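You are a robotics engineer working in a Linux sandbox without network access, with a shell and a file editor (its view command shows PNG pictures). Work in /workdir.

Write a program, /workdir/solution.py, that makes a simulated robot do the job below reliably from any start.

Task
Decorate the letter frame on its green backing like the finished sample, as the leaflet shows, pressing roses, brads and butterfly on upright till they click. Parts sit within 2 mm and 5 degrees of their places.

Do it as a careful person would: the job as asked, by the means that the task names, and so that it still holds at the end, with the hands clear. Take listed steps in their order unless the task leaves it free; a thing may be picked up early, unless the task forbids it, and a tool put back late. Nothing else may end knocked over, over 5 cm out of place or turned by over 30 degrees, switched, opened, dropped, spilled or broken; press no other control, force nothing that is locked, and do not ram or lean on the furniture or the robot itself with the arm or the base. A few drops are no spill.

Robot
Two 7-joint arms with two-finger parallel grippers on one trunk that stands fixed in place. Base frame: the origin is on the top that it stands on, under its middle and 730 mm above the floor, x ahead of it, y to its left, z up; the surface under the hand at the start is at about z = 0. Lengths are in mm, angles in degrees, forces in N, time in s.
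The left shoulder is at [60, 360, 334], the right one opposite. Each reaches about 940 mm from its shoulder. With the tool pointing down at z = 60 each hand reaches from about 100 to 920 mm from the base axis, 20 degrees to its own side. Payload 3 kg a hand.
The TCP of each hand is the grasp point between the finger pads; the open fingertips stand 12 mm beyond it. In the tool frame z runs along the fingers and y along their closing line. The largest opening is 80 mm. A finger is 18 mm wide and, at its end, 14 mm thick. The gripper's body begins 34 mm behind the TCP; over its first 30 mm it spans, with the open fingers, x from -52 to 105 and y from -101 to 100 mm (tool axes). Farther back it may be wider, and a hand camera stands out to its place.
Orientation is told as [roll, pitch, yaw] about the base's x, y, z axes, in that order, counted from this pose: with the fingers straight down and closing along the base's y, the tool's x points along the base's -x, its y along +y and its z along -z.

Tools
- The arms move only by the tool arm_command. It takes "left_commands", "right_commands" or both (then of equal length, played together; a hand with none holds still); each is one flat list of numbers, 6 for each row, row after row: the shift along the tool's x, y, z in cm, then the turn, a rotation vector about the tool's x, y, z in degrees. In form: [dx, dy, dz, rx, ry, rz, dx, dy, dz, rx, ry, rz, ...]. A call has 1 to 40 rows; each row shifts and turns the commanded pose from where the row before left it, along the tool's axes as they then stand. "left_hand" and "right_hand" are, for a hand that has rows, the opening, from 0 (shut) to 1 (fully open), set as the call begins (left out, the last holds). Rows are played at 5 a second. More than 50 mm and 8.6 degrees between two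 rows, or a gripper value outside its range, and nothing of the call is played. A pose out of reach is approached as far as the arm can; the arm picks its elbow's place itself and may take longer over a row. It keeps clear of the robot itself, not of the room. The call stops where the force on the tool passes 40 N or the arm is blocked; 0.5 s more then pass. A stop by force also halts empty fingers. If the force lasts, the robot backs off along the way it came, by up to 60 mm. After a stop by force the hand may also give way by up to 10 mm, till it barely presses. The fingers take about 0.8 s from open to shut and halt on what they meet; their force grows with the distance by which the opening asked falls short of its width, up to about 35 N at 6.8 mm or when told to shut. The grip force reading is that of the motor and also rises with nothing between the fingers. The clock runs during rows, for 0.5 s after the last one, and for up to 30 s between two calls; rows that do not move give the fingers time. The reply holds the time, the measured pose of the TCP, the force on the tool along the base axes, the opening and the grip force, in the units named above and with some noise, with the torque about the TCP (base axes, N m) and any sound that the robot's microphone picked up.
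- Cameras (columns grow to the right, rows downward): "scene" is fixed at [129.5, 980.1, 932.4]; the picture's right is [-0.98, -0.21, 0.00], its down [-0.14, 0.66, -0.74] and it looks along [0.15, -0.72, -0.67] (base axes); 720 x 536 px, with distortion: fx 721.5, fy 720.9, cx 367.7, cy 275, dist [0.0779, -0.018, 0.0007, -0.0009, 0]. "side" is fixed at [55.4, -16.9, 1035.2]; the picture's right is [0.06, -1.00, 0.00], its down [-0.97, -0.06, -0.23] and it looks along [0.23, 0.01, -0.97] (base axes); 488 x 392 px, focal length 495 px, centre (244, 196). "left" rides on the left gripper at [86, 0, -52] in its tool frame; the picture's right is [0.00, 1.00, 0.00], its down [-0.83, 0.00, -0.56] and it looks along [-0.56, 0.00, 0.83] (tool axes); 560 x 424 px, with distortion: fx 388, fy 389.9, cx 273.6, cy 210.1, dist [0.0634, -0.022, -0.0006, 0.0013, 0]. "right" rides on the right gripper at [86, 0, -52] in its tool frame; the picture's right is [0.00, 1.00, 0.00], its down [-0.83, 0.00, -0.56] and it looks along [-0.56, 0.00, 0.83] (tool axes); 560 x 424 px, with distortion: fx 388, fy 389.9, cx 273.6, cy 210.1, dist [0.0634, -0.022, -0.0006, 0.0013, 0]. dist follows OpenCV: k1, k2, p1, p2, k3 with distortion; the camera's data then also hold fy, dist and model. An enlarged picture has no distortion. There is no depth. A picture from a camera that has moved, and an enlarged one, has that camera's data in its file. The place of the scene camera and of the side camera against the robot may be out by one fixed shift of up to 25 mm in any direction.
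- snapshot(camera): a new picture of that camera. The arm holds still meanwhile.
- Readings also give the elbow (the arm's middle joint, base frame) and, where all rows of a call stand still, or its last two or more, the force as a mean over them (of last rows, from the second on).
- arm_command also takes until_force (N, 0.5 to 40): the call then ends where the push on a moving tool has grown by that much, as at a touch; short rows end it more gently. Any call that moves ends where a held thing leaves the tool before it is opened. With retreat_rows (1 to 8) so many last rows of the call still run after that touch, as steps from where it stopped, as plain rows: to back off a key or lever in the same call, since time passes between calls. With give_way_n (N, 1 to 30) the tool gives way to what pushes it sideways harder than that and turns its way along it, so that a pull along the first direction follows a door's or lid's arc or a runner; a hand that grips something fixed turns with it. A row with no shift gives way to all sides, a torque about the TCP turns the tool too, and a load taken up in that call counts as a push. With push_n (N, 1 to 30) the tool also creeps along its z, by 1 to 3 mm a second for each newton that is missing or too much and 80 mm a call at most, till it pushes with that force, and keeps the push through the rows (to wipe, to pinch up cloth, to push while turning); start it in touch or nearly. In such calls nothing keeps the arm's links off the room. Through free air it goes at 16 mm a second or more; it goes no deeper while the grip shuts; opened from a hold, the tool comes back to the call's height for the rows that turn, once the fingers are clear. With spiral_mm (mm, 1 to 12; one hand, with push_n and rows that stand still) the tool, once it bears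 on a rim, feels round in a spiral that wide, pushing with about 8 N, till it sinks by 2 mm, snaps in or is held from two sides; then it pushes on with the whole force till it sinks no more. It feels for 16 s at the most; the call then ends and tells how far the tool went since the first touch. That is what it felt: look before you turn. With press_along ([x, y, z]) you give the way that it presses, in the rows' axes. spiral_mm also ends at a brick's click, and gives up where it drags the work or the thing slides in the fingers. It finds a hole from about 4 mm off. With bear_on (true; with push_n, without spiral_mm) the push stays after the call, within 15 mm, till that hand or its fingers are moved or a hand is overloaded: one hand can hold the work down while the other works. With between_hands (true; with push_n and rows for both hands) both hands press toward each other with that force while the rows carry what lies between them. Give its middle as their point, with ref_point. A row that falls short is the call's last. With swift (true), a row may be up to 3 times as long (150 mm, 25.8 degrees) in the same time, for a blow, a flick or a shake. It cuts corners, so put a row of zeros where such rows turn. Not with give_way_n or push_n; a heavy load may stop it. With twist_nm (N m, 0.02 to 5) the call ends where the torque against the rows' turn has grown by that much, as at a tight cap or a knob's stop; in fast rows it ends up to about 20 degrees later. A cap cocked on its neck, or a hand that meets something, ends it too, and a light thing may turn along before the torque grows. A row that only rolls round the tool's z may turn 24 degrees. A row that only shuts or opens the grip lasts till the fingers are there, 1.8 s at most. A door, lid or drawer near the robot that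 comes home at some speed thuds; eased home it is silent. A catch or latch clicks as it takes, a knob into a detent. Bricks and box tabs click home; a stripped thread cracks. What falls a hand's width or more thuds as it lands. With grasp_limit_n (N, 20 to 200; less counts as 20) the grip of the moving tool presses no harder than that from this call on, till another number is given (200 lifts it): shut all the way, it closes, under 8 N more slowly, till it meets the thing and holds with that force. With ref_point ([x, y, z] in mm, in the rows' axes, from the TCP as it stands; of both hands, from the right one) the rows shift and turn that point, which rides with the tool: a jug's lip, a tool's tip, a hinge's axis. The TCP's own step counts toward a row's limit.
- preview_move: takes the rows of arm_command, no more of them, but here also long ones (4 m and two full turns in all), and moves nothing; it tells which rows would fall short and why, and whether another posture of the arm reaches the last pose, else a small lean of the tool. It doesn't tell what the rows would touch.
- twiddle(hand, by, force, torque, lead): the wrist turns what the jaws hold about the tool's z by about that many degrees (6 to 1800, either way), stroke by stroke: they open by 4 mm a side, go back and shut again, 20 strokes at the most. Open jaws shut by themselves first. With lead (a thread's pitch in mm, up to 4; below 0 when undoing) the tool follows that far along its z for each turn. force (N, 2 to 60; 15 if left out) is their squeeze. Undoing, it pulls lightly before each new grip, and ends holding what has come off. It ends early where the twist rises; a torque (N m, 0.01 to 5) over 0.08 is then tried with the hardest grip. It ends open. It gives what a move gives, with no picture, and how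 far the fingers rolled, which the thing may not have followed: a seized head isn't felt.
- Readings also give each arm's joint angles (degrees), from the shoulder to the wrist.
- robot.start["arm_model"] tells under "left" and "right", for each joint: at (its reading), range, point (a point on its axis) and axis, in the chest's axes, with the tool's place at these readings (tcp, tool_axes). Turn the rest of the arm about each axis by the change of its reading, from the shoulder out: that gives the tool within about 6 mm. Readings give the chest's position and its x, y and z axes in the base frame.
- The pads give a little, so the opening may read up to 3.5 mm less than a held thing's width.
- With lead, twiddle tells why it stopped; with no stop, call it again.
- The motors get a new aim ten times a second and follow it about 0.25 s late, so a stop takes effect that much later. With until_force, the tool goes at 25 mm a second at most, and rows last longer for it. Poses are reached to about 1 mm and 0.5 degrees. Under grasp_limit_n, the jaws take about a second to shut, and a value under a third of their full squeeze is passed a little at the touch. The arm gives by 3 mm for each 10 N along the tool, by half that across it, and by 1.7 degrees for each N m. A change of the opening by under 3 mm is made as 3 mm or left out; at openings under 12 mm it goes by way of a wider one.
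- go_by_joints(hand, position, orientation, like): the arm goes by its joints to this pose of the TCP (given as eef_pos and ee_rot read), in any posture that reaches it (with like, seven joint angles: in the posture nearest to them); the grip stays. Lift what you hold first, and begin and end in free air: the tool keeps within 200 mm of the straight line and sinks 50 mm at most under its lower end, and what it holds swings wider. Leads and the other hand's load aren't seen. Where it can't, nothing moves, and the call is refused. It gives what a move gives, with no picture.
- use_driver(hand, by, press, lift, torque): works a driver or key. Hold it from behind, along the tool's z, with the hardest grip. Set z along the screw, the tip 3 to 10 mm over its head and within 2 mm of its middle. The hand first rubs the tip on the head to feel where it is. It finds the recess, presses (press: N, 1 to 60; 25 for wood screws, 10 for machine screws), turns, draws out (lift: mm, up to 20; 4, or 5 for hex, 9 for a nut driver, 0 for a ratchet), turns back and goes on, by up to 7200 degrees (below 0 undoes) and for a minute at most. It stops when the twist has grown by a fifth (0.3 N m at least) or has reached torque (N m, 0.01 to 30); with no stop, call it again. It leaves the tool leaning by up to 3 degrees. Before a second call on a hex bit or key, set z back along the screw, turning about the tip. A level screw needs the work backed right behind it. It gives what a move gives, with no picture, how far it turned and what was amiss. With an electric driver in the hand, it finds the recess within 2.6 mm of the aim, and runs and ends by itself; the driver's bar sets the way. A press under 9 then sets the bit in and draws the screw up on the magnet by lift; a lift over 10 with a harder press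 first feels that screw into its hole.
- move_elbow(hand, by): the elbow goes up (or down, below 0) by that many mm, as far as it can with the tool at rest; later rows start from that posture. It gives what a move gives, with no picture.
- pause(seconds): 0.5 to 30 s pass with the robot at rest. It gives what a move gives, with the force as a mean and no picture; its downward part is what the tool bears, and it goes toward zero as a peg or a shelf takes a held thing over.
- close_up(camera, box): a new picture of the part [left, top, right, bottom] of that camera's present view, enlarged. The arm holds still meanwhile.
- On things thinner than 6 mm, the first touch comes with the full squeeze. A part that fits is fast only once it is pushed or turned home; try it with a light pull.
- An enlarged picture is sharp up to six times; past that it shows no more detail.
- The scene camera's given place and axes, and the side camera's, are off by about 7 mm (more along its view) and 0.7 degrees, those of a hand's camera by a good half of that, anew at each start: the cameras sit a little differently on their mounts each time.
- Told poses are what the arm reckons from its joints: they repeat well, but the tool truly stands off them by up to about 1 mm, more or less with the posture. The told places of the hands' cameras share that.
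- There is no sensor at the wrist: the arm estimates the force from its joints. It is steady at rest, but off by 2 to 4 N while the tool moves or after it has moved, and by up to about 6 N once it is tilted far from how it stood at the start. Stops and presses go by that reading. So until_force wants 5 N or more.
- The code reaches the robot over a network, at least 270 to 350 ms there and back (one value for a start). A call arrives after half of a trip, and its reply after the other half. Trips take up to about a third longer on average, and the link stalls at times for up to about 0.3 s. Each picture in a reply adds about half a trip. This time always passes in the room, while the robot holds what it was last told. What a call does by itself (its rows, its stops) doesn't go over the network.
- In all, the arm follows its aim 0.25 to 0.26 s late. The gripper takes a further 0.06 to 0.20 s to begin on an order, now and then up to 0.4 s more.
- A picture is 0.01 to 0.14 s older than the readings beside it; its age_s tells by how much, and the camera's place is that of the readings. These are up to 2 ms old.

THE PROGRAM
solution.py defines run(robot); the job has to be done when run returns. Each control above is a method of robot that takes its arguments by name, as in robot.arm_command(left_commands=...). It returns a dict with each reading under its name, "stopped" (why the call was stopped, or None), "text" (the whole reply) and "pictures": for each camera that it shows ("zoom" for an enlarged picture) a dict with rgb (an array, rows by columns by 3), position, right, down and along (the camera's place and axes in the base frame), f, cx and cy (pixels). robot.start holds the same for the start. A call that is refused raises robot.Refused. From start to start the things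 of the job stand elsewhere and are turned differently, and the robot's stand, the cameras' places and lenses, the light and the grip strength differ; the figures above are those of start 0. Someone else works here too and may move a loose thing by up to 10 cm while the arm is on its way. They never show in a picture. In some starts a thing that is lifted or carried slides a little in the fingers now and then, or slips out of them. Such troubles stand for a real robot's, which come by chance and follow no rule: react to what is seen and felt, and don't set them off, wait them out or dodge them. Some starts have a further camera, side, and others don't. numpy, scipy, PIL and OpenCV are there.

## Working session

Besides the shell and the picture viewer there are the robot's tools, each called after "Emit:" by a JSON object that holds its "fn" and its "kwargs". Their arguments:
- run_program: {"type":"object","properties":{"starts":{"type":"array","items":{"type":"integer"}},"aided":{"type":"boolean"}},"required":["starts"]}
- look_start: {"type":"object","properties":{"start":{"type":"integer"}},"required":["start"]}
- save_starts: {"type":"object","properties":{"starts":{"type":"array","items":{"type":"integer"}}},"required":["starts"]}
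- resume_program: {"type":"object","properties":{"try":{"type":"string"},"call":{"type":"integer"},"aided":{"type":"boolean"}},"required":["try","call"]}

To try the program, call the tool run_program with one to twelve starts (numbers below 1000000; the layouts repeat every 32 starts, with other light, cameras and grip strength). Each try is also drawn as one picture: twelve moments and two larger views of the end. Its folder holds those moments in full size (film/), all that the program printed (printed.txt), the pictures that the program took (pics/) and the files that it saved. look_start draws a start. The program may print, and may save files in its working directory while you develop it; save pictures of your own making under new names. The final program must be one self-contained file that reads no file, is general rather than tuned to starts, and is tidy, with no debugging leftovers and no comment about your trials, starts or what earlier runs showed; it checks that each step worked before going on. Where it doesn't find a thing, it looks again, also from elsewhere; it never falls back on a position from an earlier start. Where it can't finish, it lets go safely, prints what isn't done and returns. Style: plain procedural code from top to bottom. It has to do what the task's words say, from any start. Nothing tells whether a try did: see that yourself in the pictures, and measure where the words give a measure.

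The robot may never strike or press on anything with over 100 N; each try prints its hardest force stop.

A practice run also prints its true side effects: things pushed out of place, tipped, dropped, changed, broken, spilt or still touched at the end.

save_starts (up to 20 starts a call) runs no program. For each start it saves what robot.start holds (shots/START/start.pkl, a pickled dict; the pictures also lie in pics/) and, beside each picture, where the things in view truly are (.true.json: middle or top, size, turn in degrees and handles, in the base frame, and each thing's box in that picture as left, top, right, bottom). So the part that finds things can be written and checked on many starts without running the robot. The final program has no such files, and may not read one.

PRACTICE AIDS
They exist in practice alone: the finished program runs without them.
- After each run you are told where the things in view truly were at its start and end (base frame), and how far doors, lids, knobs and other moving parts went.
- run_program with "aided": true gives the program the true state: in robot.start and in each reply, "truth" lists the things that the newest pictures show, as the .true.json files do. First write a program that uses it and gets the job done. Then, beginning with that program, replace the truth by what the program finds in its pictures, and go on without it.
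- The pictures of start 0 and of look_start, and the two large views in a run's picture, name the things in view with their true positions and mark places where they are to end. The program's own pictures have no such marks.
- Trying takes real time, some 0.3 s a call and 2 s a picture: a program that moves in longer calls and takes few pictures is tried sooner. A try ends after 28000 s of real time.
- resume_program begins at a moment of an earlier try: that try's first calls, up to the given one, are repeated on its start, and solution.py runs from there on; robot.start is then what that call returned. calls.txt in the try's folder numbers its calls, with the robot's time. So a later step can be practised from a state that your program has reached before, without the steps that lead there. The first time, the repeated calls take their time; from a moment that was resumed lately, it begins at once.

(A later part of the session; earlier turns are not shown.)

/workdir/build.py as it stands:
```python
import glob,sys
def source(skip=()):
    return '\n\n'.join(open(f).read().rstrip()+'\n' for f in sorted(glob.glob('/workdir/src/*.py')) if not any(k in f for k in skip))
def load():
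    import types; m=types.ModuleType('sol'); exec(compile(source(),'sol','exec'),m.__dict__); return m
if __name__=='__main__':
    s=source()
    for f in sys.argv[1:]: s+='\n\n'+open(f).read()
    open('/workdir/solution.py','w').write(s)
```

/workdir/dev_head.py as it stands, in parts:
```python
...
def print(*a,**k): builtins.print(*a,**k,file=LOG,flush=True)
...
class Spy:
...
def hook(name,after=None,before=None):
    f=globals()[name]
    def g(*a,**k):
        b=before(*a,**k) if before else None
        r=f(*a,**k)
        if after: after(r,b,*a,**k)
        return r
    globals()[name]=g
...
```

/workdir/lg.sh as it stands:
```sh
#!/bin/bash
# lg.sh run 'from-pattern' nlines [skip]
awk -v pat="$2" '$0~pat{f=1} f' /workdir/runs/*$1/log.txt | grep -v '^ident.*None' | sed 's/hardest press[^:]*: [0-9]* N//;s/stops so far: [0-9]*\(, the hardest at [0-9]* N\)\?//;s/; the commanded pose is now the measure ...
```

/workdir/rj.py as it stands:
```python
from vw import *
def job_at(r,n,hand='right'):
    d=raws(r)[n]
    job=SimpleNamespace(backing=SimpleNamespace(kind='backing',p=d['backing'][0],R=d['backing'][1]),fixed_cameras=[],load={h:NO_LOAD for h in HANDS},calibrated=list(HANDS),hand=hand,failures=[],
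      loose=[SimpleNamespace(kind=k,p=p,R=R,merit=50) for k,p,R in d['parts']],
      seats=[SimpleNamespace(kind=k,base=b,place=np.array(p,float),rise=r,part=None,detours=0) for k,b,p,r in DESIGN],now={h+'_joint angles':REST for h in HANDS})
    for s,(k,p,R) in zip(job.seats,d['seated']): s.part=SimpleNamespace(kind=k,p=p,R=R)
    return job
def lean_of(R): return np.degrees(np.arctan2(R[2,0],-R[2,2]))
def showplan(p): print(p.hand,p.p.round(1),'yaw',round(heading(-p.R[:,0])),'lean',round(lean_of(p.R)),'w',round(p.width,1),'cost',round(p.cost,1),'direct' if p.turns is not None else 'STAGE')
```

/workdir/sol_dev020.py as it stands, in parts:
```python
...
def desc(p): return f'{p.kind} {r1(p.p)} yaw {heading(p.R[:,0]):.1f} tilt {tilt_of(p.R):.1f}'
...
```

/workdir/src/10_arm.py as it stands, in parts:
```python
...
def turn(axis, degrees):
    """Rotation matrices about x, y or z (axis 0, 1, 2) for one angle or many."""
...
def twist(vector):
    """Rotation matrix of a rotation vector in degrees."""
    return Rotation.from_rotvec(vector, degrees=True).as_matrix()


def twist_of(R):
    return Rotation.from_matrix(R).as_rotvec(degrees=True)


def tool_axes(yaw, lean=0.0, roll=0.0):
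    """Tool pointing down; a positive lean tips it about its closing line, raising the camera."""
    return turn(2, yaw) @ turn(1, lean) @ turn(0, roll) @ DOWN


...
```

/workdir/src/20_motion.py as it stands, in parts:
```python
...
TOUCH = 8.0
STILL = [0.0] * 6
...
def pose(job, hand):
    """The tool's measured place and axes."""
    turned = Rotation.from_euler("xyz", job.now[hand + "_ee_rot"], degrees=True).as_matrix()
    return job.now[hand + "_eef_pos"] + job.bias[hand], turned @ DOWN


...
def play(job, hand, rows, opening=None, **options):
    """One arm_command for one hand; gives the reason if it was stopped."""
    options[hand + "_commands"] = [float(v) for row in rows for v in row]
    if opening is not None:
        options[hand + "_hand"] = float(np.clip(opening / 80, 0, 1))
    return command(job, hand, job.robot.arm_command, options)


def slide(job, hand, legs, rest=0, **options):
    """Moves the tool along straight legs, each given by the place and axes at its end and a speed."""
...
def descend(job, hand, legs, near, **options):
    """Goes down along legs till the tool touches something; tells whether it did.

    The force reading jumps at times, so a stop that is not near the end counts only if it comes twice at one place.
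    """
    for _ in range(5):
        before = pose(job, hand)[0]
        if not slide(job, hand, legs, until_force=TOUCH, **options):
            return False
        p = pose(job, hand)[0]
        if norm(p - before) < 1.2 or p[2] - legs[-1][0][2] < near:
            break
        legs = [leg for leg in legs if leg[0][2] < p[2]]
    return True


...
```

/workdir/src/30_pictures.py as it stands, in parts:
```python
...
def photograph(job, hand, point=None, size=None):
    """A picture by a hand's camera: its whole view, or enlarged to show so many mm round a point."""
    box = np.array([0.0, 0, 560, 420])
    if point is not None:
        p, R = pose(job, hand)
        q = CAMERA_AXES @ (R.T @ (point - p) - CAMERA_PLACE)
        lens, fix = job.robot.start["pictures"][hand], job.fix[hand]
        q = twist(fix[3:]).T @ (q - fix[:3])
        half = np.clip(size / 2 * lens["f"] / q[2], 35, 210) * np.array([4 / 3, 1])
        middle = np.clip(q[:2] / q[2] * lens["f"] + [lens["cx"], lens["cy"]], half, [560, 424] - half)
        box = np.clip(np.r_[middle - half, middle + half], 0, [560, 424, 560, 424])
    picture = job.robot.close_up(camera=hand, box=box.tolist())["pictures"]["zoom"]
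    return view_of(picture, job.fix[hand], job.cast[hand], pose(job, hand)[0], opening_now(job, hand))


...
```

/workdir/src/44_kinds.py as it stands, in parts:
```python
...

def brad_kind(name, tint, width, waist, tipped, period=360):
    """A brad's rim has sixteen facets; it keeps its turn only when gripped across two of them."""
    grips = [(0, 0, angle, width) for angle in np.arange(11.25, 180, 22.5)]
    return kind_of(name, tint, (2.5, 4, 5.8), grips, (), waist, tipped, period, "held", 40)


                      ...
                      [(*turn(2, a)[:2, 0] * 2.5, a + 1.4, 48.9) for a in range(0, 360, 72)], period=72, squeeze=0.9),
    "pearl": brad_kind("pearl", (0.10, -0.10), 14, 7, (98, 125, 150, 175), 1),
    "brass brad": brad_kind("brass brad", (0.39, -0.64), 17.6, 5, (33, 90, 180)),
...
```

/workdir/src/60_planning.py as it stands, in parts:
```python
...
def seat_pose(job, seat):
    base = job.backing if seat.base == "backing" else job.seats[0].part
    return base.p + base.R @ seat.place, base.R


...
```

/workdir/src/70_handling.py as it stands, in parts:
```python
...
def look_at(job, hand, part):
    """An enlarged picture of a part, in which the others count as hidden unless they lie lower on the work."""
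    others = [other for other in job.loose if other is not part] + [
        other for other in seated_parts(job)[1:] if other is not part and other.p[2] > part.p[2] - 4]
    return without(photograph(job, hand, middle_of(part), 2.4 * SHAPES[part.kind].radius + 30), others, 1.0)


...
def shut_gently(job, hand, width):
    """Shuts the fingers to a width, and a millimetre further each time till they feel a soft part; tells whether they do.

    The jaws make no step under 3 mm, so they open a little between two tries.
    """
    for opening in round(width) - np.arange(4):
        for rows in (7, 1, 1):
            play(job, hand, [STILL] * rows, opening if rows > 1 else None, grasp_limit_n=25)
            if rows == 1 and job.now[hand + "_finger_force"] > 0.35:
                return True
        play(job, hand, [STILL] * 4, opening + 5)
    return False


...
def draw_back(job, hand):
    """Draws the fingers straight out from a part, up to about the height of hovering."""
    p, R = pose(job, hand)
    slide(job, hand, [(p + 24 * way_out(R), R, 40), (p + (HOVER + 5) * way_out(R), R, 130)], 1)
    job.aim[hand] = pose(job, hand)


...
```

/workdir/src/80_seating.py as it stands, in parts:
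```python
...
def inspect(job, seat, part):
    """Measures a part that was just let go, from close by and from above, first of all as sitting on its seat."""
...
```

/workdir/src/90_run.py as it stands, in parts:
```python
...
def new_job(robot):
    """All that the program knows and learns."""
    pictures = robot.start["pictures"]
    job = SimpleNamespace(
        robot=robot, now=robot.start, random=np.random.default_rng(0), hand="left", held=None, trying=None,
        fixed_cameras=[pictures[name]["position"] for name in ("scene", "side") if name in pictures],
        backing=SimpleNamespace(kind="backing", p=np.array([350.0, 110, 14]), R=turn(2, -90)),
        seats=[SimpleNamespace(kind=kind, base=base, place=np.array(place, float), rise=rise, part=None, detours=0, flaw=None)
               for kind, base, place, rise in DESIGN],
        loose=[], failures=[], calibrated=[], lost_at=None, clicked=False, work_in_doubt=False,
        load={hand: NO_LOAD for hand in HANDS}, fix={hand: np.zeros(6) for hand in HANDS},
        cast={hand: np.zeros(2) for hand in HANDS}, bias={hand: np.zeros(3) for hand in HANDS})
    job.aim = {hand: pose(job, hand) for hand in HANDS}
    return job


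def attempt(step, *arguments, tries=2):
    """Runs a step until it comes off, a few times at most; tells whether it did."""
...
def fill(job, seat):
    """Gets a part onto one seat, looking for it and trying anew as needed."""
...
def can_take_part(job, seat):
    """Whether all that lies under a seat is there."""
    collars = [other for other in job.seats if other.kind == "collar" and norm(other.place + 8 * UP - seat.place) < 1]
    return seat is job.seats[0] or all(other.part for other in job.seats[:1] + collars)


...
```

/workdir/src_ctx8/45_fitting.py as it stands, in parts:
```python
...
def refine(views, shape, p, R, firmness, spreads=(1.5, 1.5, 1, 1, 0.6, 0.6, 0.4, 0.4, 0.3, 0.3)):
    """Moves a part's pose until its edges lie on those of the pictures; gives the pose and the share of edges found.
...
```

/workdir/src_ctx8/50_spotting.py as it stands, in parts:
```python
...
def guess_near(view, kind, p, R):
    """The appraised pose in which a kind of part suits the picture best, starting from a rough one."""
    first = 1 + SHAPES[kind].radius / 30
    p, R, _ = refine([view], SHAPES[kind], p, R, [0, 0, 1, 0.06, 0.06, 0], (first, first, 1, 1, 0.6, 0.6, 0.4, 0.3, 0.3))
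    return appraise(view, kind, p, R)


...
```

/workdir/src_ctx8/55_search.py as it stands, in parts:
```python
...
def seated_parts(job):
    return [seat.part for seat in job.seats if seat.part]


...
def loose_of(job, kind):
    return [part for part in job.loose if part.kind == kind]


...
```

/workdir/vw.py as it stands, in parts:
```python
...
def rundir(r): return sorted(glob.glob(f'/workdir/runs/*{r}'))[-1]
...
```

```bash
cd /workdir; python3 - <<'E'
def sub(f,a,b,n=1):
    s=open('src/'+f).read(); assert s.count(a)==1,(f,a,s.count(a)); open('src/'+f,'w').write(s.replace(a,b))
sub('20_motion.py','''    for _ in range(5):
        before = pose(job, hand)[0]
        if not slide(job, hand, legs, until_force=TOUCH, **options):
            return False
        p = pose(job, hand)[0]
        if norm(p - before) < 1.2 or p[2] - legs[-1][0][2] < near:
            break
        legs = [leg for leg in legs if leg[0][2] < p[2]]
''','''    last = np.inf
    for _ in range(5):
        if not slide(job, hand, legs, until_force=TOUCH, **options):
            return False
        z = pose(job, hand)[0][2]
        if last - z < 1 or z - legs[-1][0][2] < near:
            break
        last, legs = z, [leg for leg in legs if leg[0][2] < z]
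''')
sub('70_handling.py','''        for rows in (7, 1, 1):
            play(job, hand, [STILL] * rows, opening if rows > 1 else None, grasp_limit_n=25)
            if rows == 1 and job.now[hand + "_finger_force"] > 0.35:
''','''        play(job, hand, [STILL] * 7, opening, grasp_limit_n=25)
        for _ in range(3):
            play(job, hand, [STILL])
            if job.now[hand + "_finger_force"] > 0.35:
''')
sub('30_pictures.py','lens, fix = job.robot.start["pictures"][hand], job.fix[hand]','lens, fix = job.lens[hand], job.fix[hand]')
sub('90_run.py','''        load={hand: NO_LOAD for hand in HANDS}, fix=''','''        lens={hand: {key: pictures[hand][key] for key in ("f", "cx", "cy")} for hand in HANDS},
        load={hand: NO_LOAD for hand in HANDS}, fix=''')
E
cat >> dev_head.py <<'E'
def b_fill(job,seat):
    pickle.dump((job.robot.n,job.seats.index(seat),pickle.dumps({k:v for k,v in vars(job).items() if k not in('robot','now')})),SF); SF.flush()
SF=open('states.pkl','ab')
hook('fill',None,b_fill)
E
cat > mkresume.py <<'E'
# python3 mkresume.py run seat_index [extra.py]  -> solution.py that resumes there; prints the call number
import sys,pickle,base64,zlib,build
from vw import rundir
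def states(r):
    f=open(rundir(r)+'/states.pkl','rb'); L=[]
    while True:
        try: L.append(pickle.load(f))
        except EOFError: return L
def write(blob,body):
    s=build.source()+'\n\n'+open('dev_head.py').read()+f'''
import base64,zlib
def _run(robot):
    job=SimpleNamespace(**pickle.loads(zlib.decompress(base64.b64decode({base64.b64encode(zlib.compress(blob))!r}))),robot=Spy(robot),now=robot.start); DEV.job=job; DEV.longest=9000
    body(job)
'''+body
    open('solution.py','w').write(s)
if __name__=='__main__':
    k=int(sys.argv[2]); n,i,blob=[s for s in states(sys.argv[1]) if s[1]==k][0]
    last=int(sys.argv[3]) if len(sys.argv)>3 and sys.argv[3].isdigit() else 17
    write(blob,open(sys.argv[3]).read() if len(sys.argv)>3 and not sys.argv[3].isdigit() else f'''
def body(job):
    for seat in job.seats[{k}:{last}]:
        if can_take_part(job,seat): fill(job,seat)
    for hand in HANDS: attempt(park,job,hand)
''')
    print('call',n)
E
grep -n CAL runs/020_start101/log.txt; sed -n 590,612p runs/020_start101/log.txt | sed 's/hardest press[^:]*: [0-9]* N//;s/stops so far: [0-9]*\(, the hardest at [0-9]* N\)\?//;s/head pan.*64.0\]//;s/  */ /g' | cut -c1-200; sed -n 509,515p runs/020_start101/calls.txt | cut -c1-150
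```

```text
14:CAL left [-0.47  1.69 -5.87 -0.26 -0.19 -0.1 ] [0.   0.   0.39] [0.02 0.  ] [350.09  -5.36  14.  ]
39:CAL right [ 0.35 -0.33 -6.33  0.39 -0.05 -0.01] [ 0.17 -0.46  0.01] [-0.   -0.02] [350.09  -5.36  14.  ]
 [497] t838.8 go_ r [276.8,-17.6,168.1] [0.3,0.8,90.1] F[0.2,-0.6,-1.7] o16.8/28.8 [50,-7,8,154,1,33,-33] 
 [498] t839.9 arm r [276.8,-17.7,168.1] [0.3,0.8,90.0] F[0.2,-0.5,-1.9] o16.8/28.6 
base [162] frame [351.12,-5.83,13.71] -89.99 moved [-0.05,0.16,0.08] s0.94
 [500] t842.4 arm r [276.0,-33.2,83.5] [0.2,0.7,90.1] F[-0.5,-2.3,-1.4] o16.8/28.9 
base [162, 163] frame [351.12,-5.83,13.68] -90.0 moved [-0.0,-0.0,-0.03] s0.94
hold 164 steel brad shift [0.17,0.03,0.05] turn [-0.0,-0.4,-0.1] s0.85 at [0.2,0.1,16.2] axis [0.013,-0.001,-1.0]
goal [276.1,-32.8,38.4]
 [503] t847.5 arm r [275.8,-32.8,39.6] [0.3,1.3,90.0] F[0.4,-4.1,3.0] o16.8/29.0 {'until_force': 8.0} stopped in row 13 (right hand): the force on the tool changed by as much as was asked; the command
 [504] t849.2 arm r [276.1,-32.8,39.5] [0.2,1.2,90.1] F[0.0,-3.4,7.4] o16.8/29.7 
 [505] t850.9 arm r [276.3,-32.8,39.2] [0.2,1.2,90.1] F[-2.1,-5.7,15.8] o16.8/29.1 
 [506] t852.5 arm r [276.1,-32.6,38.3] [0.2,1.2,90.1] F[-3.4,-9.3,21.5] o16.8/28.5 heard: snap 
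 [507] t854.1 arm r [276.1,-32.7,38.3] [0.2,1.2,90.1] F[0.1,-2.6,3.9] o16.9/28.8 
 [508] t856.2 arm r [276.0,-32.8,38.3] [0.3,1.3,90.1] F[0.5,-3.6,-1.6] o23.9/0.0 {'right_hand': 0.29} 
 [509] t858.5 arm r [276.5,-33.6,87.9] [0.3,1.2,90.1] F[0.1,-0.7,-0.2] o23.9/0.1 
 [511] t860.6 arm r [276.4,-17.6,145.1] [0.3,1.2,90.1] F[0.4,-2.2,0.9] o23.9/0.0 
measure [165, 166] steel brad [276.0,-34.2,21.5] yaw -100.1 tilt 2.3 s0.75 moved [-0.11,-0.49,-0.56] [-2.0,-0.6,-10.3]
inspect steel brad [276.0,-34.2,21.7] yaw -99.9 tilt 1.7 s0.75 [0.3,0.8,9.9] clicked
SEAT steel brad [28.0,-75.0,8.0] t 860.6 real 1662 cpu 63 call 512 OK [0.0,0.0,0.0] yaw -9.9 tilt 0.0 [0.0,0.0,9.9] s0.75 seems to sit turned
plan teal rose left [240.5,-319.4,24.2] yaw 154 lean -2 w 23.6 cost 6.2 direct
 [513] t863.8 go_ r [435.1,-153.6,379.1] [-1.6,1.0,44.8] F[1.3,-0.7,-1.6] o23.9/0.1 [24,-22,5,135,0,68,-16] 
 [514] t865.9 go_ r [340.3,-359.2,608.2] [0.2,-0.2,0.0] F[-0.7,-0.3,-0.6] o23.9/0.0 [0,-42,0,115,0,107,0] 
 [515] t869.2 go_ l [500.9,30.2,439.1] [2.4,12.0,-101.2] F[-2.7,1.6,-0.4] o35.0/0.0 [25,0,16,102,-12,82,-58] 
REFUSED go_by_joints it found no way there; nothing moved {'hand': 'left', 'position': [228.43810809849182, -314.0313193770641, 154.267477336839], 'orientation': [-0.14996788625448856, -1.602893035282
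509 858.5 s arm_command
510 858.9 s close_up
511 860.6 s arm_command
512 861.0 s close_up
513 863.8 s go_by_joints
514 865.9 s go_by_joints
515 869.2 s go_by_joints
```

```bash
cd /workdir; cat > /tmp/a.py <<'E'
import sys; sys.path.insert(0,'/workdir')
from rj import *
import mkresume,pickle
job=job_at('020_start101',165)
job.fix={'left':np.array([-0.47,1.69,-5.87,-0.26,-0.19,-0.1]),'right':np.array([0.35,-0.33,-6.33,0.39,-0.05,-0.01])}
job.bias={'left':np.array([0,0,.39]),'right':np.array([.17,-.46,.01])}; job.cast={'left':np.array([.02,0]),'right':np.array([0,-.02])}
job.lens={h:dict(f=388.,cx=273.6,cy=210.1) for h in HANDS}; job.held=None; job.trying=None; job.clicked=True; job.lost_at=None; job.work_in_doubt=False; job.random=np.random.default_rng(0)
for p in job.loose+seated_parts(job)+[job.backing]: p.R=twist(twist_of(p.R))
del job.now
mkresume.write(pickle.dumps(vars(job)),'''
def body(job):
    job.aim={h:pose(job,h) for h in HANDS}; h='right'; seat=job.seats[11]
    part=min(loose_of(job,'steel brad'),key=lambda p:norm(p.p-seat_pose(job,seat)[0])); part.p=np.array([276.0,-34.2,21.7]); part.R=turn(2,-100)
    R=tool_axes(91.25); p=np.array([276.1,-33.6,38.3])
    descend(job,h,[(p+20*UP,R,25),(p,R,15)],1.5)
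    play(job,h,[STILL]*7,0,grasp_limit_n=40)
    p=job.aim[h][0]
    for a in (3,6,10):
        slide(job,h,[(p,turn(2,a)@R,10)],3); print(job.now['right_ft_torque'])
        v=look_at(job,h,part); g=guess_near(v,part.kind,part.p,turn(2,-100+a/2)); print(desc(g),g.share)
    play(job,h,[STILL]*3,24); draw_back(job,h); part.R=turn(2,-95); inspect(job,seat,part)
''')
E
python3 /tmp/a.py
```

```text
(no output)
```

Emit:
{"fn": "resume_program", "kwargs": {"try": "020_start101", "call": 509}}

```text
start 101: the program ran to its end; ended at 878 s after 13 calls; force stops 0; side effects: none; picture: runs/028_start101/film.png
truly, at the start (base frame, mm): crackled frame middle [401.0, 289.0, 17.0], turned -176.0 degrees; dotted letter middle [435.0, -177.0, 13.0], turned 7.0 degrees; curled swirl middle [302.0, -250.0, 11.0], turned 48.0 degrees; long swirl middle [469.0, -328.0, 11.0], turned -36.0 degrees; leaf collar middle [349.0, -162.0, 10.0], turned -175.0 degrees; leaf collar middle [200.0, -87.0, 10.0], turned 178.0 degrees; cream frame rose middle [276.0, -137.0, 16.0], turned 62.0 degrees; pink frame rose middle [292.0, -354.0, 16.0], turned -76.0 degrees; teal frame rose middle [220.0, -155.0, 15.0], turned -90.0 degrees; teal frame rose middle [240.0, -319.0, 15.0], turned 94.0 degrees; teal frame rose middle [396.0, -381.0, 11.0], turned -24.0 degrees; bronze butterfly middle [213.0, 346.0, 13.0], turned -97.0 degrees; brass letter brad middle [179.0, -165.0, 12.0], turned -1.0 degrees; steel letter brad middle [164.0, -26.0, 10.0], turned -41.0 degrees; steel letter brad middle [343.0, 131.0, 12.0], turned -88.0 degrees; pearl brad middle [171.0, 19.0, 14.0], turned 63.0 degrees
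truly, at the end (base frame, mm): crackled frame middle [351.0, -5.0, 25.0], turned -90.0 degrees; dotted letter middle [354.0, -5.0, 21.0], turned -90.0 degrees; curled swirl middle [421.0, 57.0, 27.0], turned -90.0 degrees; long swirl middle [291.0, -68.0, 27.0], turned -89.0 degrees; leaf collar middle [390.0, -63.0, 26.0], turned 127.0 degrees; leaf collar middle [326.0, 56.0, 26.0], turned 54.0 degrees; cream frame rose middle [276.0, -137.0, 16.0], turned 63.0 degrees; pink frame rose middle [292.0, -354.0, 16.0], turned -76.0 degrees; teal frame rose middle [220.0, -155.0, 15.0], turned -90.0 degrees; teal frame rose middle [240.0, -319.0, 15.0], turned 94.0 degrees; teal frame rose middle [396.0, -381.0, 11.0], turned -24.0 degrees; bronze butterfly middle [433.0, -5.0, 29.0], turned -90.0 degrees; brass letter brad middle [276.0, 14.0, 28.0], turned -90.0 degrees; steel letter brad middle [276.0, -34.0, 28.0], turned -101.0 degrees; steel letter brad middle [276.0, -10.0, 28.0], turned -88.0 degrees; pearl brad middle [440.0, -52.0, 30.0], turned -34.0 degrees
```

```bash
cd /workdir; W=260 ./lg.sh 028_start101 '' 40
```

```text
 [1] t862.2 arm r [276.3,-32.7,37.5] [-0.2,-0.1,91.1] F[0.1,-2.3,0.7] o23.9/0.1 {'until_force': 8.0} head pan, tilt: [-1.4, 64] 
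 [2] t864.6 arm r [275.9,-32.7,37.5] [-0.2,-0.1,91.1] F[0.1,-2.9,0.5] o17.1/28.8 {'grasp_limit_n': 40, 'right_hand': 0.0} head pan, tilt: [-1.4, 64] 
 [3] t866.4 arm r [275.9,-32.9,37.4] [-0.2,-0.1,93.7] F[-0.7,-2.6,0.4] o16.8/28.9 head pan, tilt: [-1.4, 64] 
[0.43, -0.11, 0.01]
steel brad [276.3,-34.3,21.7] yaw -117.5 tilt 2.0 0.5233078574301371
 [5] t868.7 arm r [275.8,-32.6,37.5] [-0.3,-0.1,96.9] F[-0.2,-1.8,0.5] o16.8/29.1 head pan, tilt: [-1.4, 64] 
[0.28, -0.31, 0.1]
steel brad [276.2,-34.3,21.9] yaw -117.2 tilt 1.7 0.5321448910229877
 [7] t871.0 arm r [275.9,-32.7,37.4] [-0.2,-0.1,100.9] F[-1.3,-2.6,0.5] o16.7/29.0 head pan, tilt: [-1.4, 64] 
[0.42, -0.23, -0.07]
steel brad [276.3,-34.1,21.9] yaw -110.5 tilt 3.1 0.5689415532152386
 [9] t873.3 arm r [275.9,-32.7,37.3] [-0.2,-0.1,100.9] F[-0.8,-2.6,0.2] o23.9/0.1 {'right_hand': 0.3} head pan, tilt: [-1.4, 64] 
 [10] t875.4 arm r [276.1,-31.9,86.6] [-0.2,-0.1,100.9] F[0,-0.9,-1.3] o23.9/0.1 head pan, tilt: [-1.4, 64] 
 [12] t877.7 arm r [272.2,-17.7,145.1] [-0.2,0,100.9] F[-1.6,0.7,-0.9] o23.9/0.1 head pan, tilt: [-1.4, 64] 
measure [4, 5] steel brad [276.2,-34.7,23] yaw -99.7 tilt 0.4 s0.79 moved [0.2,-0.48,1.3] [-0.3,-0.3,-4.7]
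inspect steel brad [276.3,-34.9,23.1] yaw -99.7 tilt 1.0 s0.77 [1,1,9.7] clicked
```

```bash
cd /workdir; python3 - <<'E'
s=open('/tmp/a.py').read()
a=s.index("    for a in (3,6,10):"); b=s.index("''')\n",a)
s=s[:a]+'''    for k in range(1,8):
        slide(job,h,[(p+1.5*k*UP,R,10)],2)
        if not job.clicked: break
    v=photograph(job,h); print(refine([v],SHAPES['frame'],job.seats[0].part.p,job.seats[0].part.R,[.3,.3,.1,.1,.1,.3]))
    descend(job,h,[(p+1*UP,R,10)],2)
    play(job,h,[STILL]*3,24); draw_back(job,h); inspect(job,seat,part)
'''+s[b:]
open('/tmp/a.py','w').write(s)
E
python3 /tmp/a.py
```

```text
(no output)
```

Emit:
{"fn": "resume_program", "kwargs": {"try": "020_start101", "call": 509}}

```text
start 101: the program ran to its end; ended at 884 s after 16 calls; force stops 0; side effects: none; picture: runs/029_start101/film.png
truly, at the start (base frame, mm): crackled frame middle [401.0, 289.0, 17.0], turned -176.0 degrees; dotted letter middle [435.0, -177.0, 13.0], turned 7.0 degrees; curled swirl middle [302.0, -250.0, 11.0], turned 48.0 degrees; long swirl middle [469.0, -328.0, 11.0], turned -36.0 degrees; leaf collar middle [349.0, -162.0, 10.0], turned -175.0 degrees; leaf collar middle [200.0, -87.0, 10.0], turned 178.0 degrees; cream frame rose middle [276.0, -137.0, 16.0], turned 62.0 degrees; pink frame rose middle [292.0, -354.0, 16.0], turned -76.0 degrees; teal frame rose middle [220.0, -155.0, 15.0], turned -90.0 degrees; teal frame rose middle [240.0, -319.0, 15.0], turned 94.0 degrees; teal frame rose middle [396.0, -381.0, 11.0], turned -24.0 degrees; bronze butterfly middle [213.0, 346.0, 13.0], turned -97.0 degrees; brass letter brad middle [179.0, -165.0, 12.0], turned -1.0 degrees; steel letter brad middle [164.0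, -26.0, 10.0], turned -41.0 degrees; steel letter brad middle [343.0, 131.0, 12.0], turned -88.0 degrees; pearl brad middle [171.0, 19.0, 14.0], turned 63.0 degrees
truly, at the end (base frame, mm): crackled frame middle [351.0, -6.0, 25.0], turned -90.0 degrees; dotted letter middle [354.0, -5.0, 21.0], turned -90.0 degrees; curled swirl middle [421.0, 57.0, 27.0], turned -90.0 degrees; long swirl middle [290.0, -68.0, 27.0], turned -90.0 degrees; leaf collar middle [390.0, -63.0, 26.0], turned 126.0 degrees; leaf collar middle [326.0, 56.0, 26.0], turned 54.0 degrees; pink frame rose middle [292.0, -354.0, 16.0], turned -76.0 degrees; teal frame rose middle [220.0, -155.0, 15.0], turned -90.0 degrees; teal frame rose middle [240.0, -319.0, 15.0], turned 94.0 degrees; bronze butterfly middle [433.0, -6.0, 29.0], turned -90.0 degrees; brass letter brad middle [276.0, 14.0, 28.0], turned -90.0 degrees; steel letter brad middle [276.0, -34.0, 28.0], turned -102.0 degrees; steel letter brad middle [276.0, -10.0, 28.0], turned -88.0 degrees; pearl brad middle [440.0, -53.0, 30.0], turned -34.0 degrees; pearl brad middle [429.0, -76.0, 30.0], turned 145.0 degrees; frame project board middle [330.0, -5.0, 7.0], turned -90.0 degrees
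```

```bash
cd /workdir; W=200 ./lg.sh 029_start101 '' 40
```

```text
 [1] t862.2 arm r [276.3,-32.7,37.5] [-0.2,-0.1,91.1] F[0.1,-2.3,0.7] o23.9/0.1 {'until_force': 8.0} head pan, tilt: [-1.4, 64] 
 [2] t864.6 arm r [275.9,-32.7,37.5] [-0.2,-0.1,91.1] F[0.1,-2.9,0.5] o17.1/28.8 {'grasp_limit_n': 40, 'right_hand': 0.0} head pan, tilt: [-1.4, 64] 
 [3] t866.2 arm r [276,-32.5,38.7] [-0.1,-0.1,91.1] F[0.2,-2.7,-0.8] o17.1/28.9 head pan, tilt: [-1.4, 64] 
 [4] t867.7 arm r [275.8,-32.6,40.1] [0,0,91.1] F[0.6,-2.8,-1.5] o17.1/29.2 head pan, tilt: [-1.4, 64] 
 [5] t869.1 arm r [275.8,-32.5,41.5] [0,0,91.1] F[0.4,-2.5,-1.5] o17.1/28.8 head pan, tilt: [-1.4, 64] 
 [6] t870.6 arm r [275.4,-32.5,43.1] [0,0,91.1] F[-0.4,-2.3,-1.9] o17.1/28.6 head pan, tilt: [-1.4, 64] 
 [7] t872.1 arm r [275.3,-32.8,44.3] [0,0,91.1] F[0.1,-2.1,-1.7] o17.1/28.9 head pan, tilt: [-1.4, 64] 
 [8] t873.5 arm r [275.6,-32.9,45.9] [0,0,91.1] F[0.6,-2.3,-1.6] o17.1/28.8 head pan, tilt: [-1.4, 64] 
 [9] t875.0 arm r [275.4,-32.8,47.2] [0,0,91.1] F[0.1,-2,-1.9] o17.1/29.5 head pan, tilt: [-1.4, 64] 
(array([351.98, -6.03, 15.66]), array([[-0.02, 1. , -0.02],
 [-1. , -0.02, -0.01],
 [-0.01, 0.02, 1. ]]), np.float64(0.5531649658328249))
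 [11] t877.6 arm r [275.8,-32.5,38] [-0.3,-0.2,91.1] F[-2.2,-1.4,-0.3] o17.1/29.1 {'until_force': 8.0} head pan, tilt: [-1.4, 64] 
 [12] t879.3 arm r [275.9,-32.5,38] [-0.3,-0.2,91.1] F[-1.8,-1.5,0.4] o24.0/0.1 {'right_hand': 0.3} head pan, tilt: [-1.4, 64] 
 [13] t881.4 arm r [275.5,-32.3,87.5] [-0.3,-0.2,91.1] F[1.3,-0.9,1] o24.0/0.1 head pan, tilt: [-1.4, 64] 
 [15] t883.5 arm r [274.7,-17.1,145.3] [-0.3,-0.2,91.1] F[1,-2.1,-0.8] o24.0/0.1 head pan, tilt: [-1.4, 64] 
measure [2, 3] steel brad [276,-33.5,20.8] yaw -100.3 tilt 2.3 s0.73 moved [0.04,0.68,-0.88] [-2.3,0.1,-0.3]
inspect steel brad [276.1,-33.6,21.1] yaw -100.7 tilt 1.6 s0.73 [0.4,1.4,10.7] clicked
```

```bash
cd /workdir
python3 - <<'E'
def sub(f,a,b,n=1):
    s=open('src/'+f).read(); assert s.count(a)==n,(f,a,s.count(a)); open('src/'+f,'w').write(s.replace(a,b))
sub('44_kinds.py','def brad_kind(name, tint, width, waist, tipped, period=360):','def brad_kind(name, tint, width, waist, tipped, period=360, press="from above"):')
sub('44_kinds.py','period, "held", 40)','period, press, 40)')
sub('44_kinds.py','(98, 125, 150, 175), 1),','(98, 125, 150, 175), 1, "held"),')
E
python3 build.py dev_head.py; (OMP_NUM_THREADS=1 python3 t7.py 0 32 > /tmp/t7.txt 2>&1 &) ; OMP_NUM_THREADS=1 timeout 500 python3 mock.py 0 1 0 2>&1 | tail; grep -E 'SEAT|Setback|Trace|Error|done|All' /tmp/mock0/log.txt | cut -c1-130; cat /tmp/t7.txt
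```

```text
    fill(job, seat)
    ~~~~^^^^^^^^^^^
  File "/workdir/solution.py", line 1979, in g
    b=before(*a,**k) if before else None
      ~~~~~~^^^^^^^^
  File "/workdir/solution.py", line 2034, in b_fill
    pickle.dump((job.robot.n,job.seats.index(seat),pickle.dumps({k:v for k,v in vars(job).items() if k not in('robot','now')})),SF); SF.flush()
                             ~~~~~~~~~~~~~~~^^^^^^
ValueError: The truth value of an array with more than one element is ambiguous. Use a.any() or a.all()

SEAT frame [0.0,0.0,0.0] t 105.5 real 21 cpu 22 call 84 OK [0.0,0.0,0.0] yaw -0.0 tilt 0.0 [0.0,0.0,0.0] s0.83 
SEAT curled swirl [-65.0,70.0,8.0] t 177.9 real 25 cpu 26 call 128 OK [0.0,0.0,0.0] yaw 0.0 tilt 0.0 [0.0,0.0,0.0] s0.87 
SEAT long swirl [65.0,-60.0,8.0] t 243.1 real 32 cpu 32 call 174 OK [0.0,0.0,0.0] yaw 0.0 tilt 0.0 [0.0,0.0,0.0] s0.85 
SEAT letter [0.0,0.0,0.0] t 279.0 real 34 cpu 35 call 197 OK [0.0,0.0,0.0] yaw 0.0 tilt 0.0 [0.0,0.0,0.0] s0.79 
SEAT butterfly [0.0,81.0,8.0] t 336.2 real 37 cpu 37 call 233 OK [0.0,0.0,0.0] yaw 0.0 tilt 0.0 [0.0,0.0,0.0] s0.80 
SEAT collar [60.0,40.0,8.0] t 382.8 real 40 cpu 40 call 263 OK [0.0,0.0,0.0] yaw 0.1 tilt 0.0 [0.0,0.0,0.1] s0.87 
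Traceback (most recent call last):
ValueError: The truth value of an array with more than one element is ambiguous. Use a.any() or a.all()
```

```bash
cd /workdir; sed -i 's/job.seats.index(seat)/[s is seat for s in job.seats].index(True)/' dev_head.py; python3 build.py dev_head.py; OMP_NUM_THREADS=1 timeout 500 python3 mock.py 0 1 0 2>&1 | tail; grep -E 'SEAT|Setback|Trace|Error|done|All' /tmp/mock0/log.txt | cut -c1-130; sleep 100; cat /tmp/t7.txt
```

```text
SEAT frame [0.0,0.0,0.0] t 105.5 real 22 cpu 22 call 84 OK [0.0,0.0,0.0] yaw -0.0 tilt 0.0 [0.0,0.0,0.0] s0.83 
SEAT curled swirl [-65.0,70.0,8.0] t 177.9 real 26 cpu 26 call 128 OK [0.0,0.0,0.0] yaw 0.0 tilt 0.0 [0.0,0.0,0.0] s0.87 
SEAT long swirl [65.0,-60.0,8.0] t 243.1 real 33 cpu 33 call 174 OK [0.0,0.0,0.0] yaw 0.0 tilt 0.0 [0.0,0.0,0.0] s0.85 
SEAT letter [0.0,0.0,0.0] t 279.0 real 35 cpu 35 call 197 OK [0.0,0.0,0.0] yaw 0.0 tilt 0.0 [0.0,0.0,0.0] s0.79 
SEAT butterfly [0.0,81.0,8.0] t 336.2 real 38 cpu 38 call 233 OK [0.0,0.0,0.0] yaw 0.0 tilt 0.0 [0.0,0.0,0.0] s0.80 
SEAT collar [60.0,40.0,8.0] t 382.8 real 40 cpu 40 call 263 OK [0.0,0.0,0.0] yaw 0.1 tilt 0.0 [0.0,0.0,0.1] s0.87 
SEAT collar [-60.0,-26.0,8.0] t 424.6 real 42 cpu 42 call 291 OK [0.0,0.0,0.0] yaw 0.0 tilt 0.0 [0.0,0.0,0.0] s0.88 
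SEAT pearl [70.0,78.0,8.0] t 461.0 real 44 cpu 44 call 315 OK [0.0,0.0,0.0] yaw 0.1 tilt 0.0 [0.0,0.0,0.1] s0.98 
SEAT pearl [47.0,89.0,8.0] t 499.7 real 47 cpu 47 call 340 OK [0.0,0.0,0.0] yaw 0.3 tilt 0.0 [0.0,0.0,0.3] s0.98 
SEAT brass brad [-20.0,-75.0,8.0] t 551.7 real 49 cpu 49 call 374 OK [0.0,0.0,0.0] yaw -0.3 tilt 0.0 [0.0,0.0,0.3] s0.95 
SEAT steel brad [4.0,-75.0,8.0] t 599.7 real 52 cpu 51 call 406 OK [0.0,0.0,0.0] yaw -0.4 tilt 0.0 [0.0,0.0,0.4] s0.93 
SEAT steel brad [28.0,-75.0,8.0] t 680.2 real 56 cpu 55 call 457 OK [0.0,0.0,0.0] yaw -0.1 tilt 0.0 [0.0,0.0,0.1] s0.93 
SEAT teal rose [-62.0,21.0,8.0] t 727.5 real 58 cpu 57 call 486 OK [0.0,0.0,0.0] yaw 0.2 tilt 0.0 [0.0,0.0,0.2] s0.90 
SEAT teal rose [63.0,-5.0,8.0] t 816.9 real 63 cpu 62 call 542 OK [0.0,0.0,0.0] yaw 0.1 tilt 0.0 [0.0,0.0,0.1] s0.91 
SEAT teal rose [-55.0,-78.0,8.0] t 853.3 real 65 cpu 64 call 566 OK [0.0,0.0,0.0] yaw -0.0 tilt 0.0 [0.0,0.0,0.0] s0.90 
SEAT pink rose [60.0,40.0,16.0] t 910.2 real 68 cpu 67 call 603 OK [0.0,0.0,0.0] yaw 0.0 tilt 0.0 [0.0,0.0,0.0] s0.86 
SEAT cream rose [-60.0,-26.0,16.0] t 962.2 real 70 cpu 69 call 637 OK [0.0,0.0,0.0] yaw 0.1 tilt 0.0 [0.0,0.0,0.1] s0.85 
All parts are in place.
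0 steel brad [258.0, 118.0, 6.0] r 310 tilt 0 l cost 19 lean 25 stage
0 steel brad [160.0, 29.0, 0.0] r 342 tilt 0 l cost 20 lean 45 stage
0 teal rose [157.0, -256.0, 0.0] r 140 tilt 0 l cost 20 lean 45 stage
1 curled swirl [162.0, -424.0, 6.0] r 123 tilt 25 r cost 23 lean 54 stage
1 long swirl [425.0, -561.0, 6.0] r 418 tilt 9 r cost 19 lean 25 stage
1 teal rose [179.0, -348.0, 6.0] r 119 tilt 0 l cost 23 lean 54 stage
1 teal rose [162.0, -264.0, 8.0] r 138 tilt 64 r cost 29 lean 45 stage
1 cream rose [166.0, -571.0, 6.0] r 239 tilt 2 r cost 19 lean 45 stage
2 butterfly [217.0, 268.0, 0.0] r 181 tilt 1 l cost 19 lean 45 stage
2 brass brad [159.0, 198.0, 0.0] r 187 tilt 0 l cost 19 lean 45 stage
2 teal rose [208.0, -452.0, 6.0] r 176 tilt 0 r cost 20 lean 45 stage
3 long swirl [470.0, -372.0, 6.0] r 410 tilt 9 r cost 33 lean -22 stage
3 pink rose [221.0, -337.0, 6.0] r 162 tilt 0 l cost 19 lean 45 stage
3 cream rose [179.0, -274.0, 6.0] r 145 tilt 0 l cost 19 lean 45 stage
4 long swirl [463.0, -265.0, 6.0] r 413 tilt 9 l cost 23 lean 25 stage
4 butterfly [178.0, 252.0, 6.0] r 157 tilt 0 r cost 21 lean 54 stage
4 steel brad [159.0, 202.0, 0.0] r 183 tilt 0 l cost 19 lean 45 stage
4 steel brad [218.0, 465.0, 0.0] r 192 tilt 0 l cost 19 lean 45 stage
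4 cream rose [312.0, -284.0, 4.0] r 262 tilt 38 l cost 19 lean -11 stage
5 butterfly [212.0, 346.0, 6.0] r 153 tilt 0 l cost 25 lean 54 stage
5 steel brad [163.0, -29.0, 6.0] r 343 tilt 40 l cost 29 lean 0 stage
5 teal rose [402.0, -386.0, 8.0] r 344 tilt 63 l cost 19 lean -11 stage
6 butterfly [182.0, 254.0, 6.0] r 160 tilt 0 l cost 19 lean 54 stage
6 collar [227.0, -387.0, 6.0] r 170 tilt 0 l cost 19 lean 45 stage
6 teal rose [218.0, -479.0, 0.0] r 200 tilt 0 r cost 21 lean 45 stage
6 teal rose [222.0, -305.0, 6.0] r 170 tilt 0 l cost 19 lean 45 stage
6 pink rose [284.0, -461.0, 6.0] r 247 tilt 0 r cost 19 lean 45 stage
7 butterfly [180.0, 449.0, 6.0] r 151 tilt 0 l cost 20 lean 54 stage
7 pearl [511.0, 75.0, 15.0] r 532 tilt 167 l cost 102 lean -11 stage
7 steel brad [204.0, 293.0, 6.0] r 157 tilt 0 l cost 19 lean 54 stage
7 steel brad [214.0, 189.0, 6.0] r 227 tilt 0 r cost 20 lean 25 stage
7 teal rose [158.0, -90.0, 8.0] r 284 tilt 62 l cost 19 lean -11 stage
7 pink rose [159.0, -273.0, 0.0] r 129 tilt 0 l cost 22 lean 54 stage
8 long swirl [197.0, -534.0, 6.0] r 224 tilt 0 r cost 20 lean 54 stage
8 collar [317.0, -416.0, 6.0] r 264 tilt 0 l cost 19 lean -22 stage
8 teal rose [174.0, -470.0, 6.0] r 161 tilt 0 r cost 20 lean 54 stage
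8 pink rose [203.0, -280.0, 6.0] r 162 tilt 0 l cost 20 lean 25 stage
8 cream rose [292.0, -501.0, 6.0] r 273 tilt 0 r cost 19 lean 45 stage
9 long swirl [159.0, -186.0, 0.0] r 197 tilt 9 l cost 19 lean 45 stage
9 butterfly [177.0, 280.0, 6.0] r 140 tilt 0 l cost 20 lean 54 stage
10 butterfly [260.0, 339.0, 6.0] r 200 tilt 0 l cost 21 lean 54 stage
10 collar [195.0, -295.0, 6.0] r 149 tilt 0 l cost 19 lean 45 stage
10 cream rose [168.0, -196.0, 4.0] r 193 tilt 38 l cost 22 lean 25 stage
11 pearl [164.0, 269.0, 0.0] r 136 tilt 0 r cost 22 lean 45 stage
11 steel brad [58.0, -53.0, 0.0] r 303 tilt 0 l cost 24 lean 45 stage
11 teal rose [229.0, -345.0, 6.0] r 169 tilt 0 l cost 19 lean 45 stage
11 teal rose [157.0, -130.0, 7.0] r 247 tilt 59 l cost 20 lean -11 stage
11 teal rose [159.0, -239.0, 8.0] r 154 tilt 62 r cost 27 lean 45 stage
11 pink rose [214.0, -464.0, 6.0] r 188 tilt 0 r cost 20 lean 54 stage
12 long swirl [428.0, -523.0, 6.0] r 404 tilt 0 r cost 19 lean 25 stage
12 collar [310.0, -455.0, 6.0] r 269 tilt 0 l cost 19 lean 45 stage
12 brass brad [155.0, 102.0, 0.0] r 272 tilt 0 l cost 19 lean 45 stage
12 steel brad [178.0, -227.0, 6.0] r 175 tilt 0 l cost 19 lean 25 stage
12 steel brad [173.0, 167.0, 0.0] r 221 tilt 0 l cost 19 lean 45 stage
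12 teal rose [220.0, -475.0, 6.0] r 199 tilt 0 r cost 19 lean 45 stage
12 pink rose [184.0, -328.0, 6.0] r 127 tilt 0 l cost 21 lean 54 stage
12 cream rose [182.0, -536.0, 6.0] r 217 tilt 0 r cost 20 lean 45 stage
13 butterfly [162.0, 192.0, 6.0] r 194 tilt 24 l cost 19 lean 45 stage
13 pearl [149.0, 15.0, 13.0] r 353 tilt 137 l cost 55 lean -11 stage
13 pink rose [155.0, -425.0, 0.0] r 117 tilt 0 r cost 27 lean 54 stage
14 long swirl [362.0, -530.0, 6.0] r 348 tilt 0 r cost 19 lean 45 stage
14 collar [310.0, -455.0, 6.0] r 269 tilt 0 l cost 19 lean 45 stage
14 pink rose [196.0, -242.0, 6.0] r 178 tilt 0 l cost 15 lean 0 direct
14 cream rose [200.0, -512.0, 6.0] r 209 tilt 0 r cost 19 lean 45 stage
15 curled swirl [168.0, -283.0, 6.0] r 131 tilt 25 l cost 63 lean 54 stage
15 long swirl [388.0, -450.0, 6.0] r 342 tilt 0 r cost 19 lean 45 stage
15 collar [290.0, -454.0, 6.0] r 250 tilt 0 l cost 19 lean -22 stage
15 steel brad [285.0, 169.0, 0.0] r 293 tilt 0 l cost 18 lean 45 stage
15 steel brad [157.0, 71.0, 0.0] r 301 tilt 0 l cost 18 lean 45 stage
15 teal rose [156.0, -457.0, 0.0] r 139 tilt 0 r cost 23 lean 54 stage
15 pink rose [237.0, -524.0, 6.0] r 244 tilt 0 r cost 19 lean 45 stage
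15 cream rose [340.0, -572.0, 4.0] r 353 tilt 38 r cost 20 lean 25 stage
16 butterfly [182.0, 331.0, 6.0] r 125 tilt 0 l cost 29 lean 54 stage
16 pearl [241.0, 378.0, 8.0] r 182 tilt 99 r cost 31 lean 45 stage
16 steel brad [487.0, 136.0, 6.0] r 481 tilt 0 l cost 19 lean -11 stage
16 pink rose [214.0, -330.0, 6.0] r 156 tilt 0 l cost 19 lean 45 stage
17 collar [160.0, -133.0, 0.0] r 245 tilt 7 l cost 19 lean 25 stage
17 steel brad [207.0, 316.0, 4.0] r 152 tilt 24 r cost 67 lean -11 stage
17 steel brad [159.0, 202.0, 0.0] r 183 tilt 0 r cost 20 lean 45 stage
17 teal rose [178.0, -306.0, 6.0] r 128 tilt 0 l cost 20 lean 54 stage
17 pink rose [209.0, -398.0, 6.0] r 155 tilt 0 l cost 19 lean 45 stage
18 butterfly [215.0, 303.0, 6.0] r 164 tilt 0 l cost 25 lean 54 stage
18 steel brad [155.0, 280.0, 0.0] r 122 tilt 0 l cost 77 lean 54 stage
18 teal rose [190.0, -319.0, 6.0] r 135 tilt 0 l cost 19 lean 54 stage
18 cream rose [172.0, -229.0, 6.0] r 170 tilt 0 l cost 19 lean 45 stage
19 butterfly [160.0, 227.0, 0.0] r 164 tilt 2 r cost 20 lean 45 stage
19 pearl [315.0, 469.0, 0.0] r 279 tilt 0 l cost 18 lean 45 stage
20 butterfly [213.0, 428.0, 6.0] r 169 tilt 0 l cost 25 lean 54 stage
20 teal rose [170.0, -84.0, 8.0] r 294 tilt 62 l cost 24 lean 0 stage
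20 cream rose [227.0, -276.0, 4.0] r 185 tilt 38 l cost 26 lean 25 stage
21 butterfly [196.0, 345.0, 6.0] r 137 tilt 0 l cost 20 lean 54 stage
21 steel brad [235.0, 463.0, 5.0] r 205 tilt 34 l cost 29 lean 45 stage
21 teal rose [161.0, 160.0, 8.0] r 221 tilt 62 r cost 21 lean -11 stage
22 long swirl [462.0, -367.0, 6.0] r 402 tilt 9 r cost 27 lean 25 stage
22 steel brad [159.0, 275.0, 0.0] r 128 tilt 0 r cost 34 lean 45 stage
22 teal rose [207.0, -322.0, 6.0] r 151 tilt 0 l cost 19 lean 45 stage
22 teal rose [186.0, -379.0, 0.0] r 128 tilt 0 r cost 23 lean 54 stage
23 long swirl [467.0, -415.0, 6.0] r 412 tilt 9 r cost 25 lean 25 stage
23 butterfly [192.0, 288.0, 6.0] r 149 tilt 0 l cost 19 lean 54 stage
23 brass brad [156.0, 23.0, 0.0] r 347 tilt 0 l cost 18 lean 45 stage
23 teal rose [189.0, -392.0, 6.0] r 134 tilt 0 l cost 22 lean 54 stage
23 pink rose [269.0, -414.0, 6.0] r 217 tilt 0 l cost 19 lean -22 stage
23 cream rose [154.0, -257.0, 4.0] r 137 tilt 38 r cost 20 lean 54 stage
24 butterfly [176.0, 292.0, 6.0] r 133 tilt 0 l cost 25 lean 54 stage
24 collar [199.0, -346.0, 6.0] r 139 tilt 0 l cost 23 lean 45 stage
24 steel brad [140.0, -9.0, 11.0] r 356 tilt 180 l cost 57 lean 45 stage
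25 butterfly [160.0, 215.0, 0.0] r 173 tilt 2 r cost 25 lean -11 stage
25 collar [233.0, -356.0, 6.0] r 173 tilt 0 l cost 19 lean 45 stage
25 collar [281.0, -455.0, 6.0] r 242 tilt 0 r cost 21 lean 45 stage
25 pearl [194.0, 268.0, 0.0] r 161 tilt 0 l cost 20 lean 45 stage
25 steel brad [159.0, 28.0, 0.0] r 343 tilt 0 l cost 19 lean 45 stage
25 teal rose [149.0, -127.0, 8.0] r 246 tilt 64 l cost 20 lean -11 stage
25 pink rose [160.0, -451.0, 0.0] r 138 tilt 0 r cost 21 lean 54 stage
26 butterfly [180.0, 413.0, 6.0] r 133 tilt 0 l cost 24 lean 54 stage
26 collar [183.0, -280.0, 0.0] r 145 tilt 5 l cost 22 lean 45 stage
26 collar [157.0, -118.0, 0.0] r 257 tilt 6 l cost 19 lean 25 stage
26 steel brad [203.0, 346.0, 6.0] r 143 tilt 0 l cost 19 lean 54 stage
27 long swirl [458.0, -323.0, 0.0] r 400 tilt 9 l cost 20 lean 0 direct
27 butterfly [201.0, 396.0, 6.0] r 146 tilt 0 l cost 21 lean 54 stage
27 steel brad [162.0, 51.0, 4.0] r 322 tilt 24 l cost 23 lean 0 stage
27 teal rose [393.0, -334.0, 8.0] r 334 tilt 62 l cost 19 lean -11 stage
27 teal rose [154.0, -97.0, 7.0] r 276 tilt 59 l cost 19 lean 45 stage
28 curled swirl [457.0, -380.0, 0.0] r 398 tilt 0 r cost 20 lean 0 direct
28 butterfly [200.0, 337.0, 6.0] r 141 tilt 0 l cost 19 lean 54 stage
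28 pearl [161.0, 159.0, 0.0] r 222 tilt 0 r cost 20 lean 45 stage
28 cream rose [157.0, -220.0, 4.0] r 167 tilt 38 l cost 20 lean -22 stage
29 teal rose [235.0, -417.0, 6.0] r 185 tilt 0 l cost 16 lean 0 direct
29 teal rose [174.0, -300.0, 6.0] r 127 tilt 0 l cost 21 lean 54 stage
30 long swirl [469.0, -230.0, 6.0] r 428 tilt 0 l cost 21 lean 25 stage
30 butterfly [222.0, 380.0, 6.0] r 163 tilt 0 l cost 19 lean 54 stage
30 steel brad [156.0, 211.0, 0.0] r 174 tilt 0 r cost 20 lean 45 stage
30 steel brad [174.0, 434.0, 6.0] r 138 tilt 0 l cost 19 lean 54 stage
30 teal rose [195.0, -254.0, 6.0] r 169 tilt 0 l cost 19 lean 45 stage
31 butterfly [156.0, 214.0, 0.0] r 171 tilt 1 l cost 20 lean 45 stage
31 brass brad [173.0, -223.0, 6.0] r 175 tilt 0 l cost 19 lean 45 stage
31 teal rose [199.0, -299.0, 6.0] r 150 tilt 0 l cost 19 lean 45 stage
31 teal rose [317.0, -479.0, 7.0] r 285 tilt 59 r cost 26 lean 25 stage
31 teal rose [208.0, -407.0, 6.0] r 156 tilt 0 l cost 19 lean 45 stage
31 pink rose [188.0, -456.0, 6.0] r 162 tilt 0 r cost 20 lean 54 stage
staged 147 time 0.25975571665912867 1.829052448272705
```

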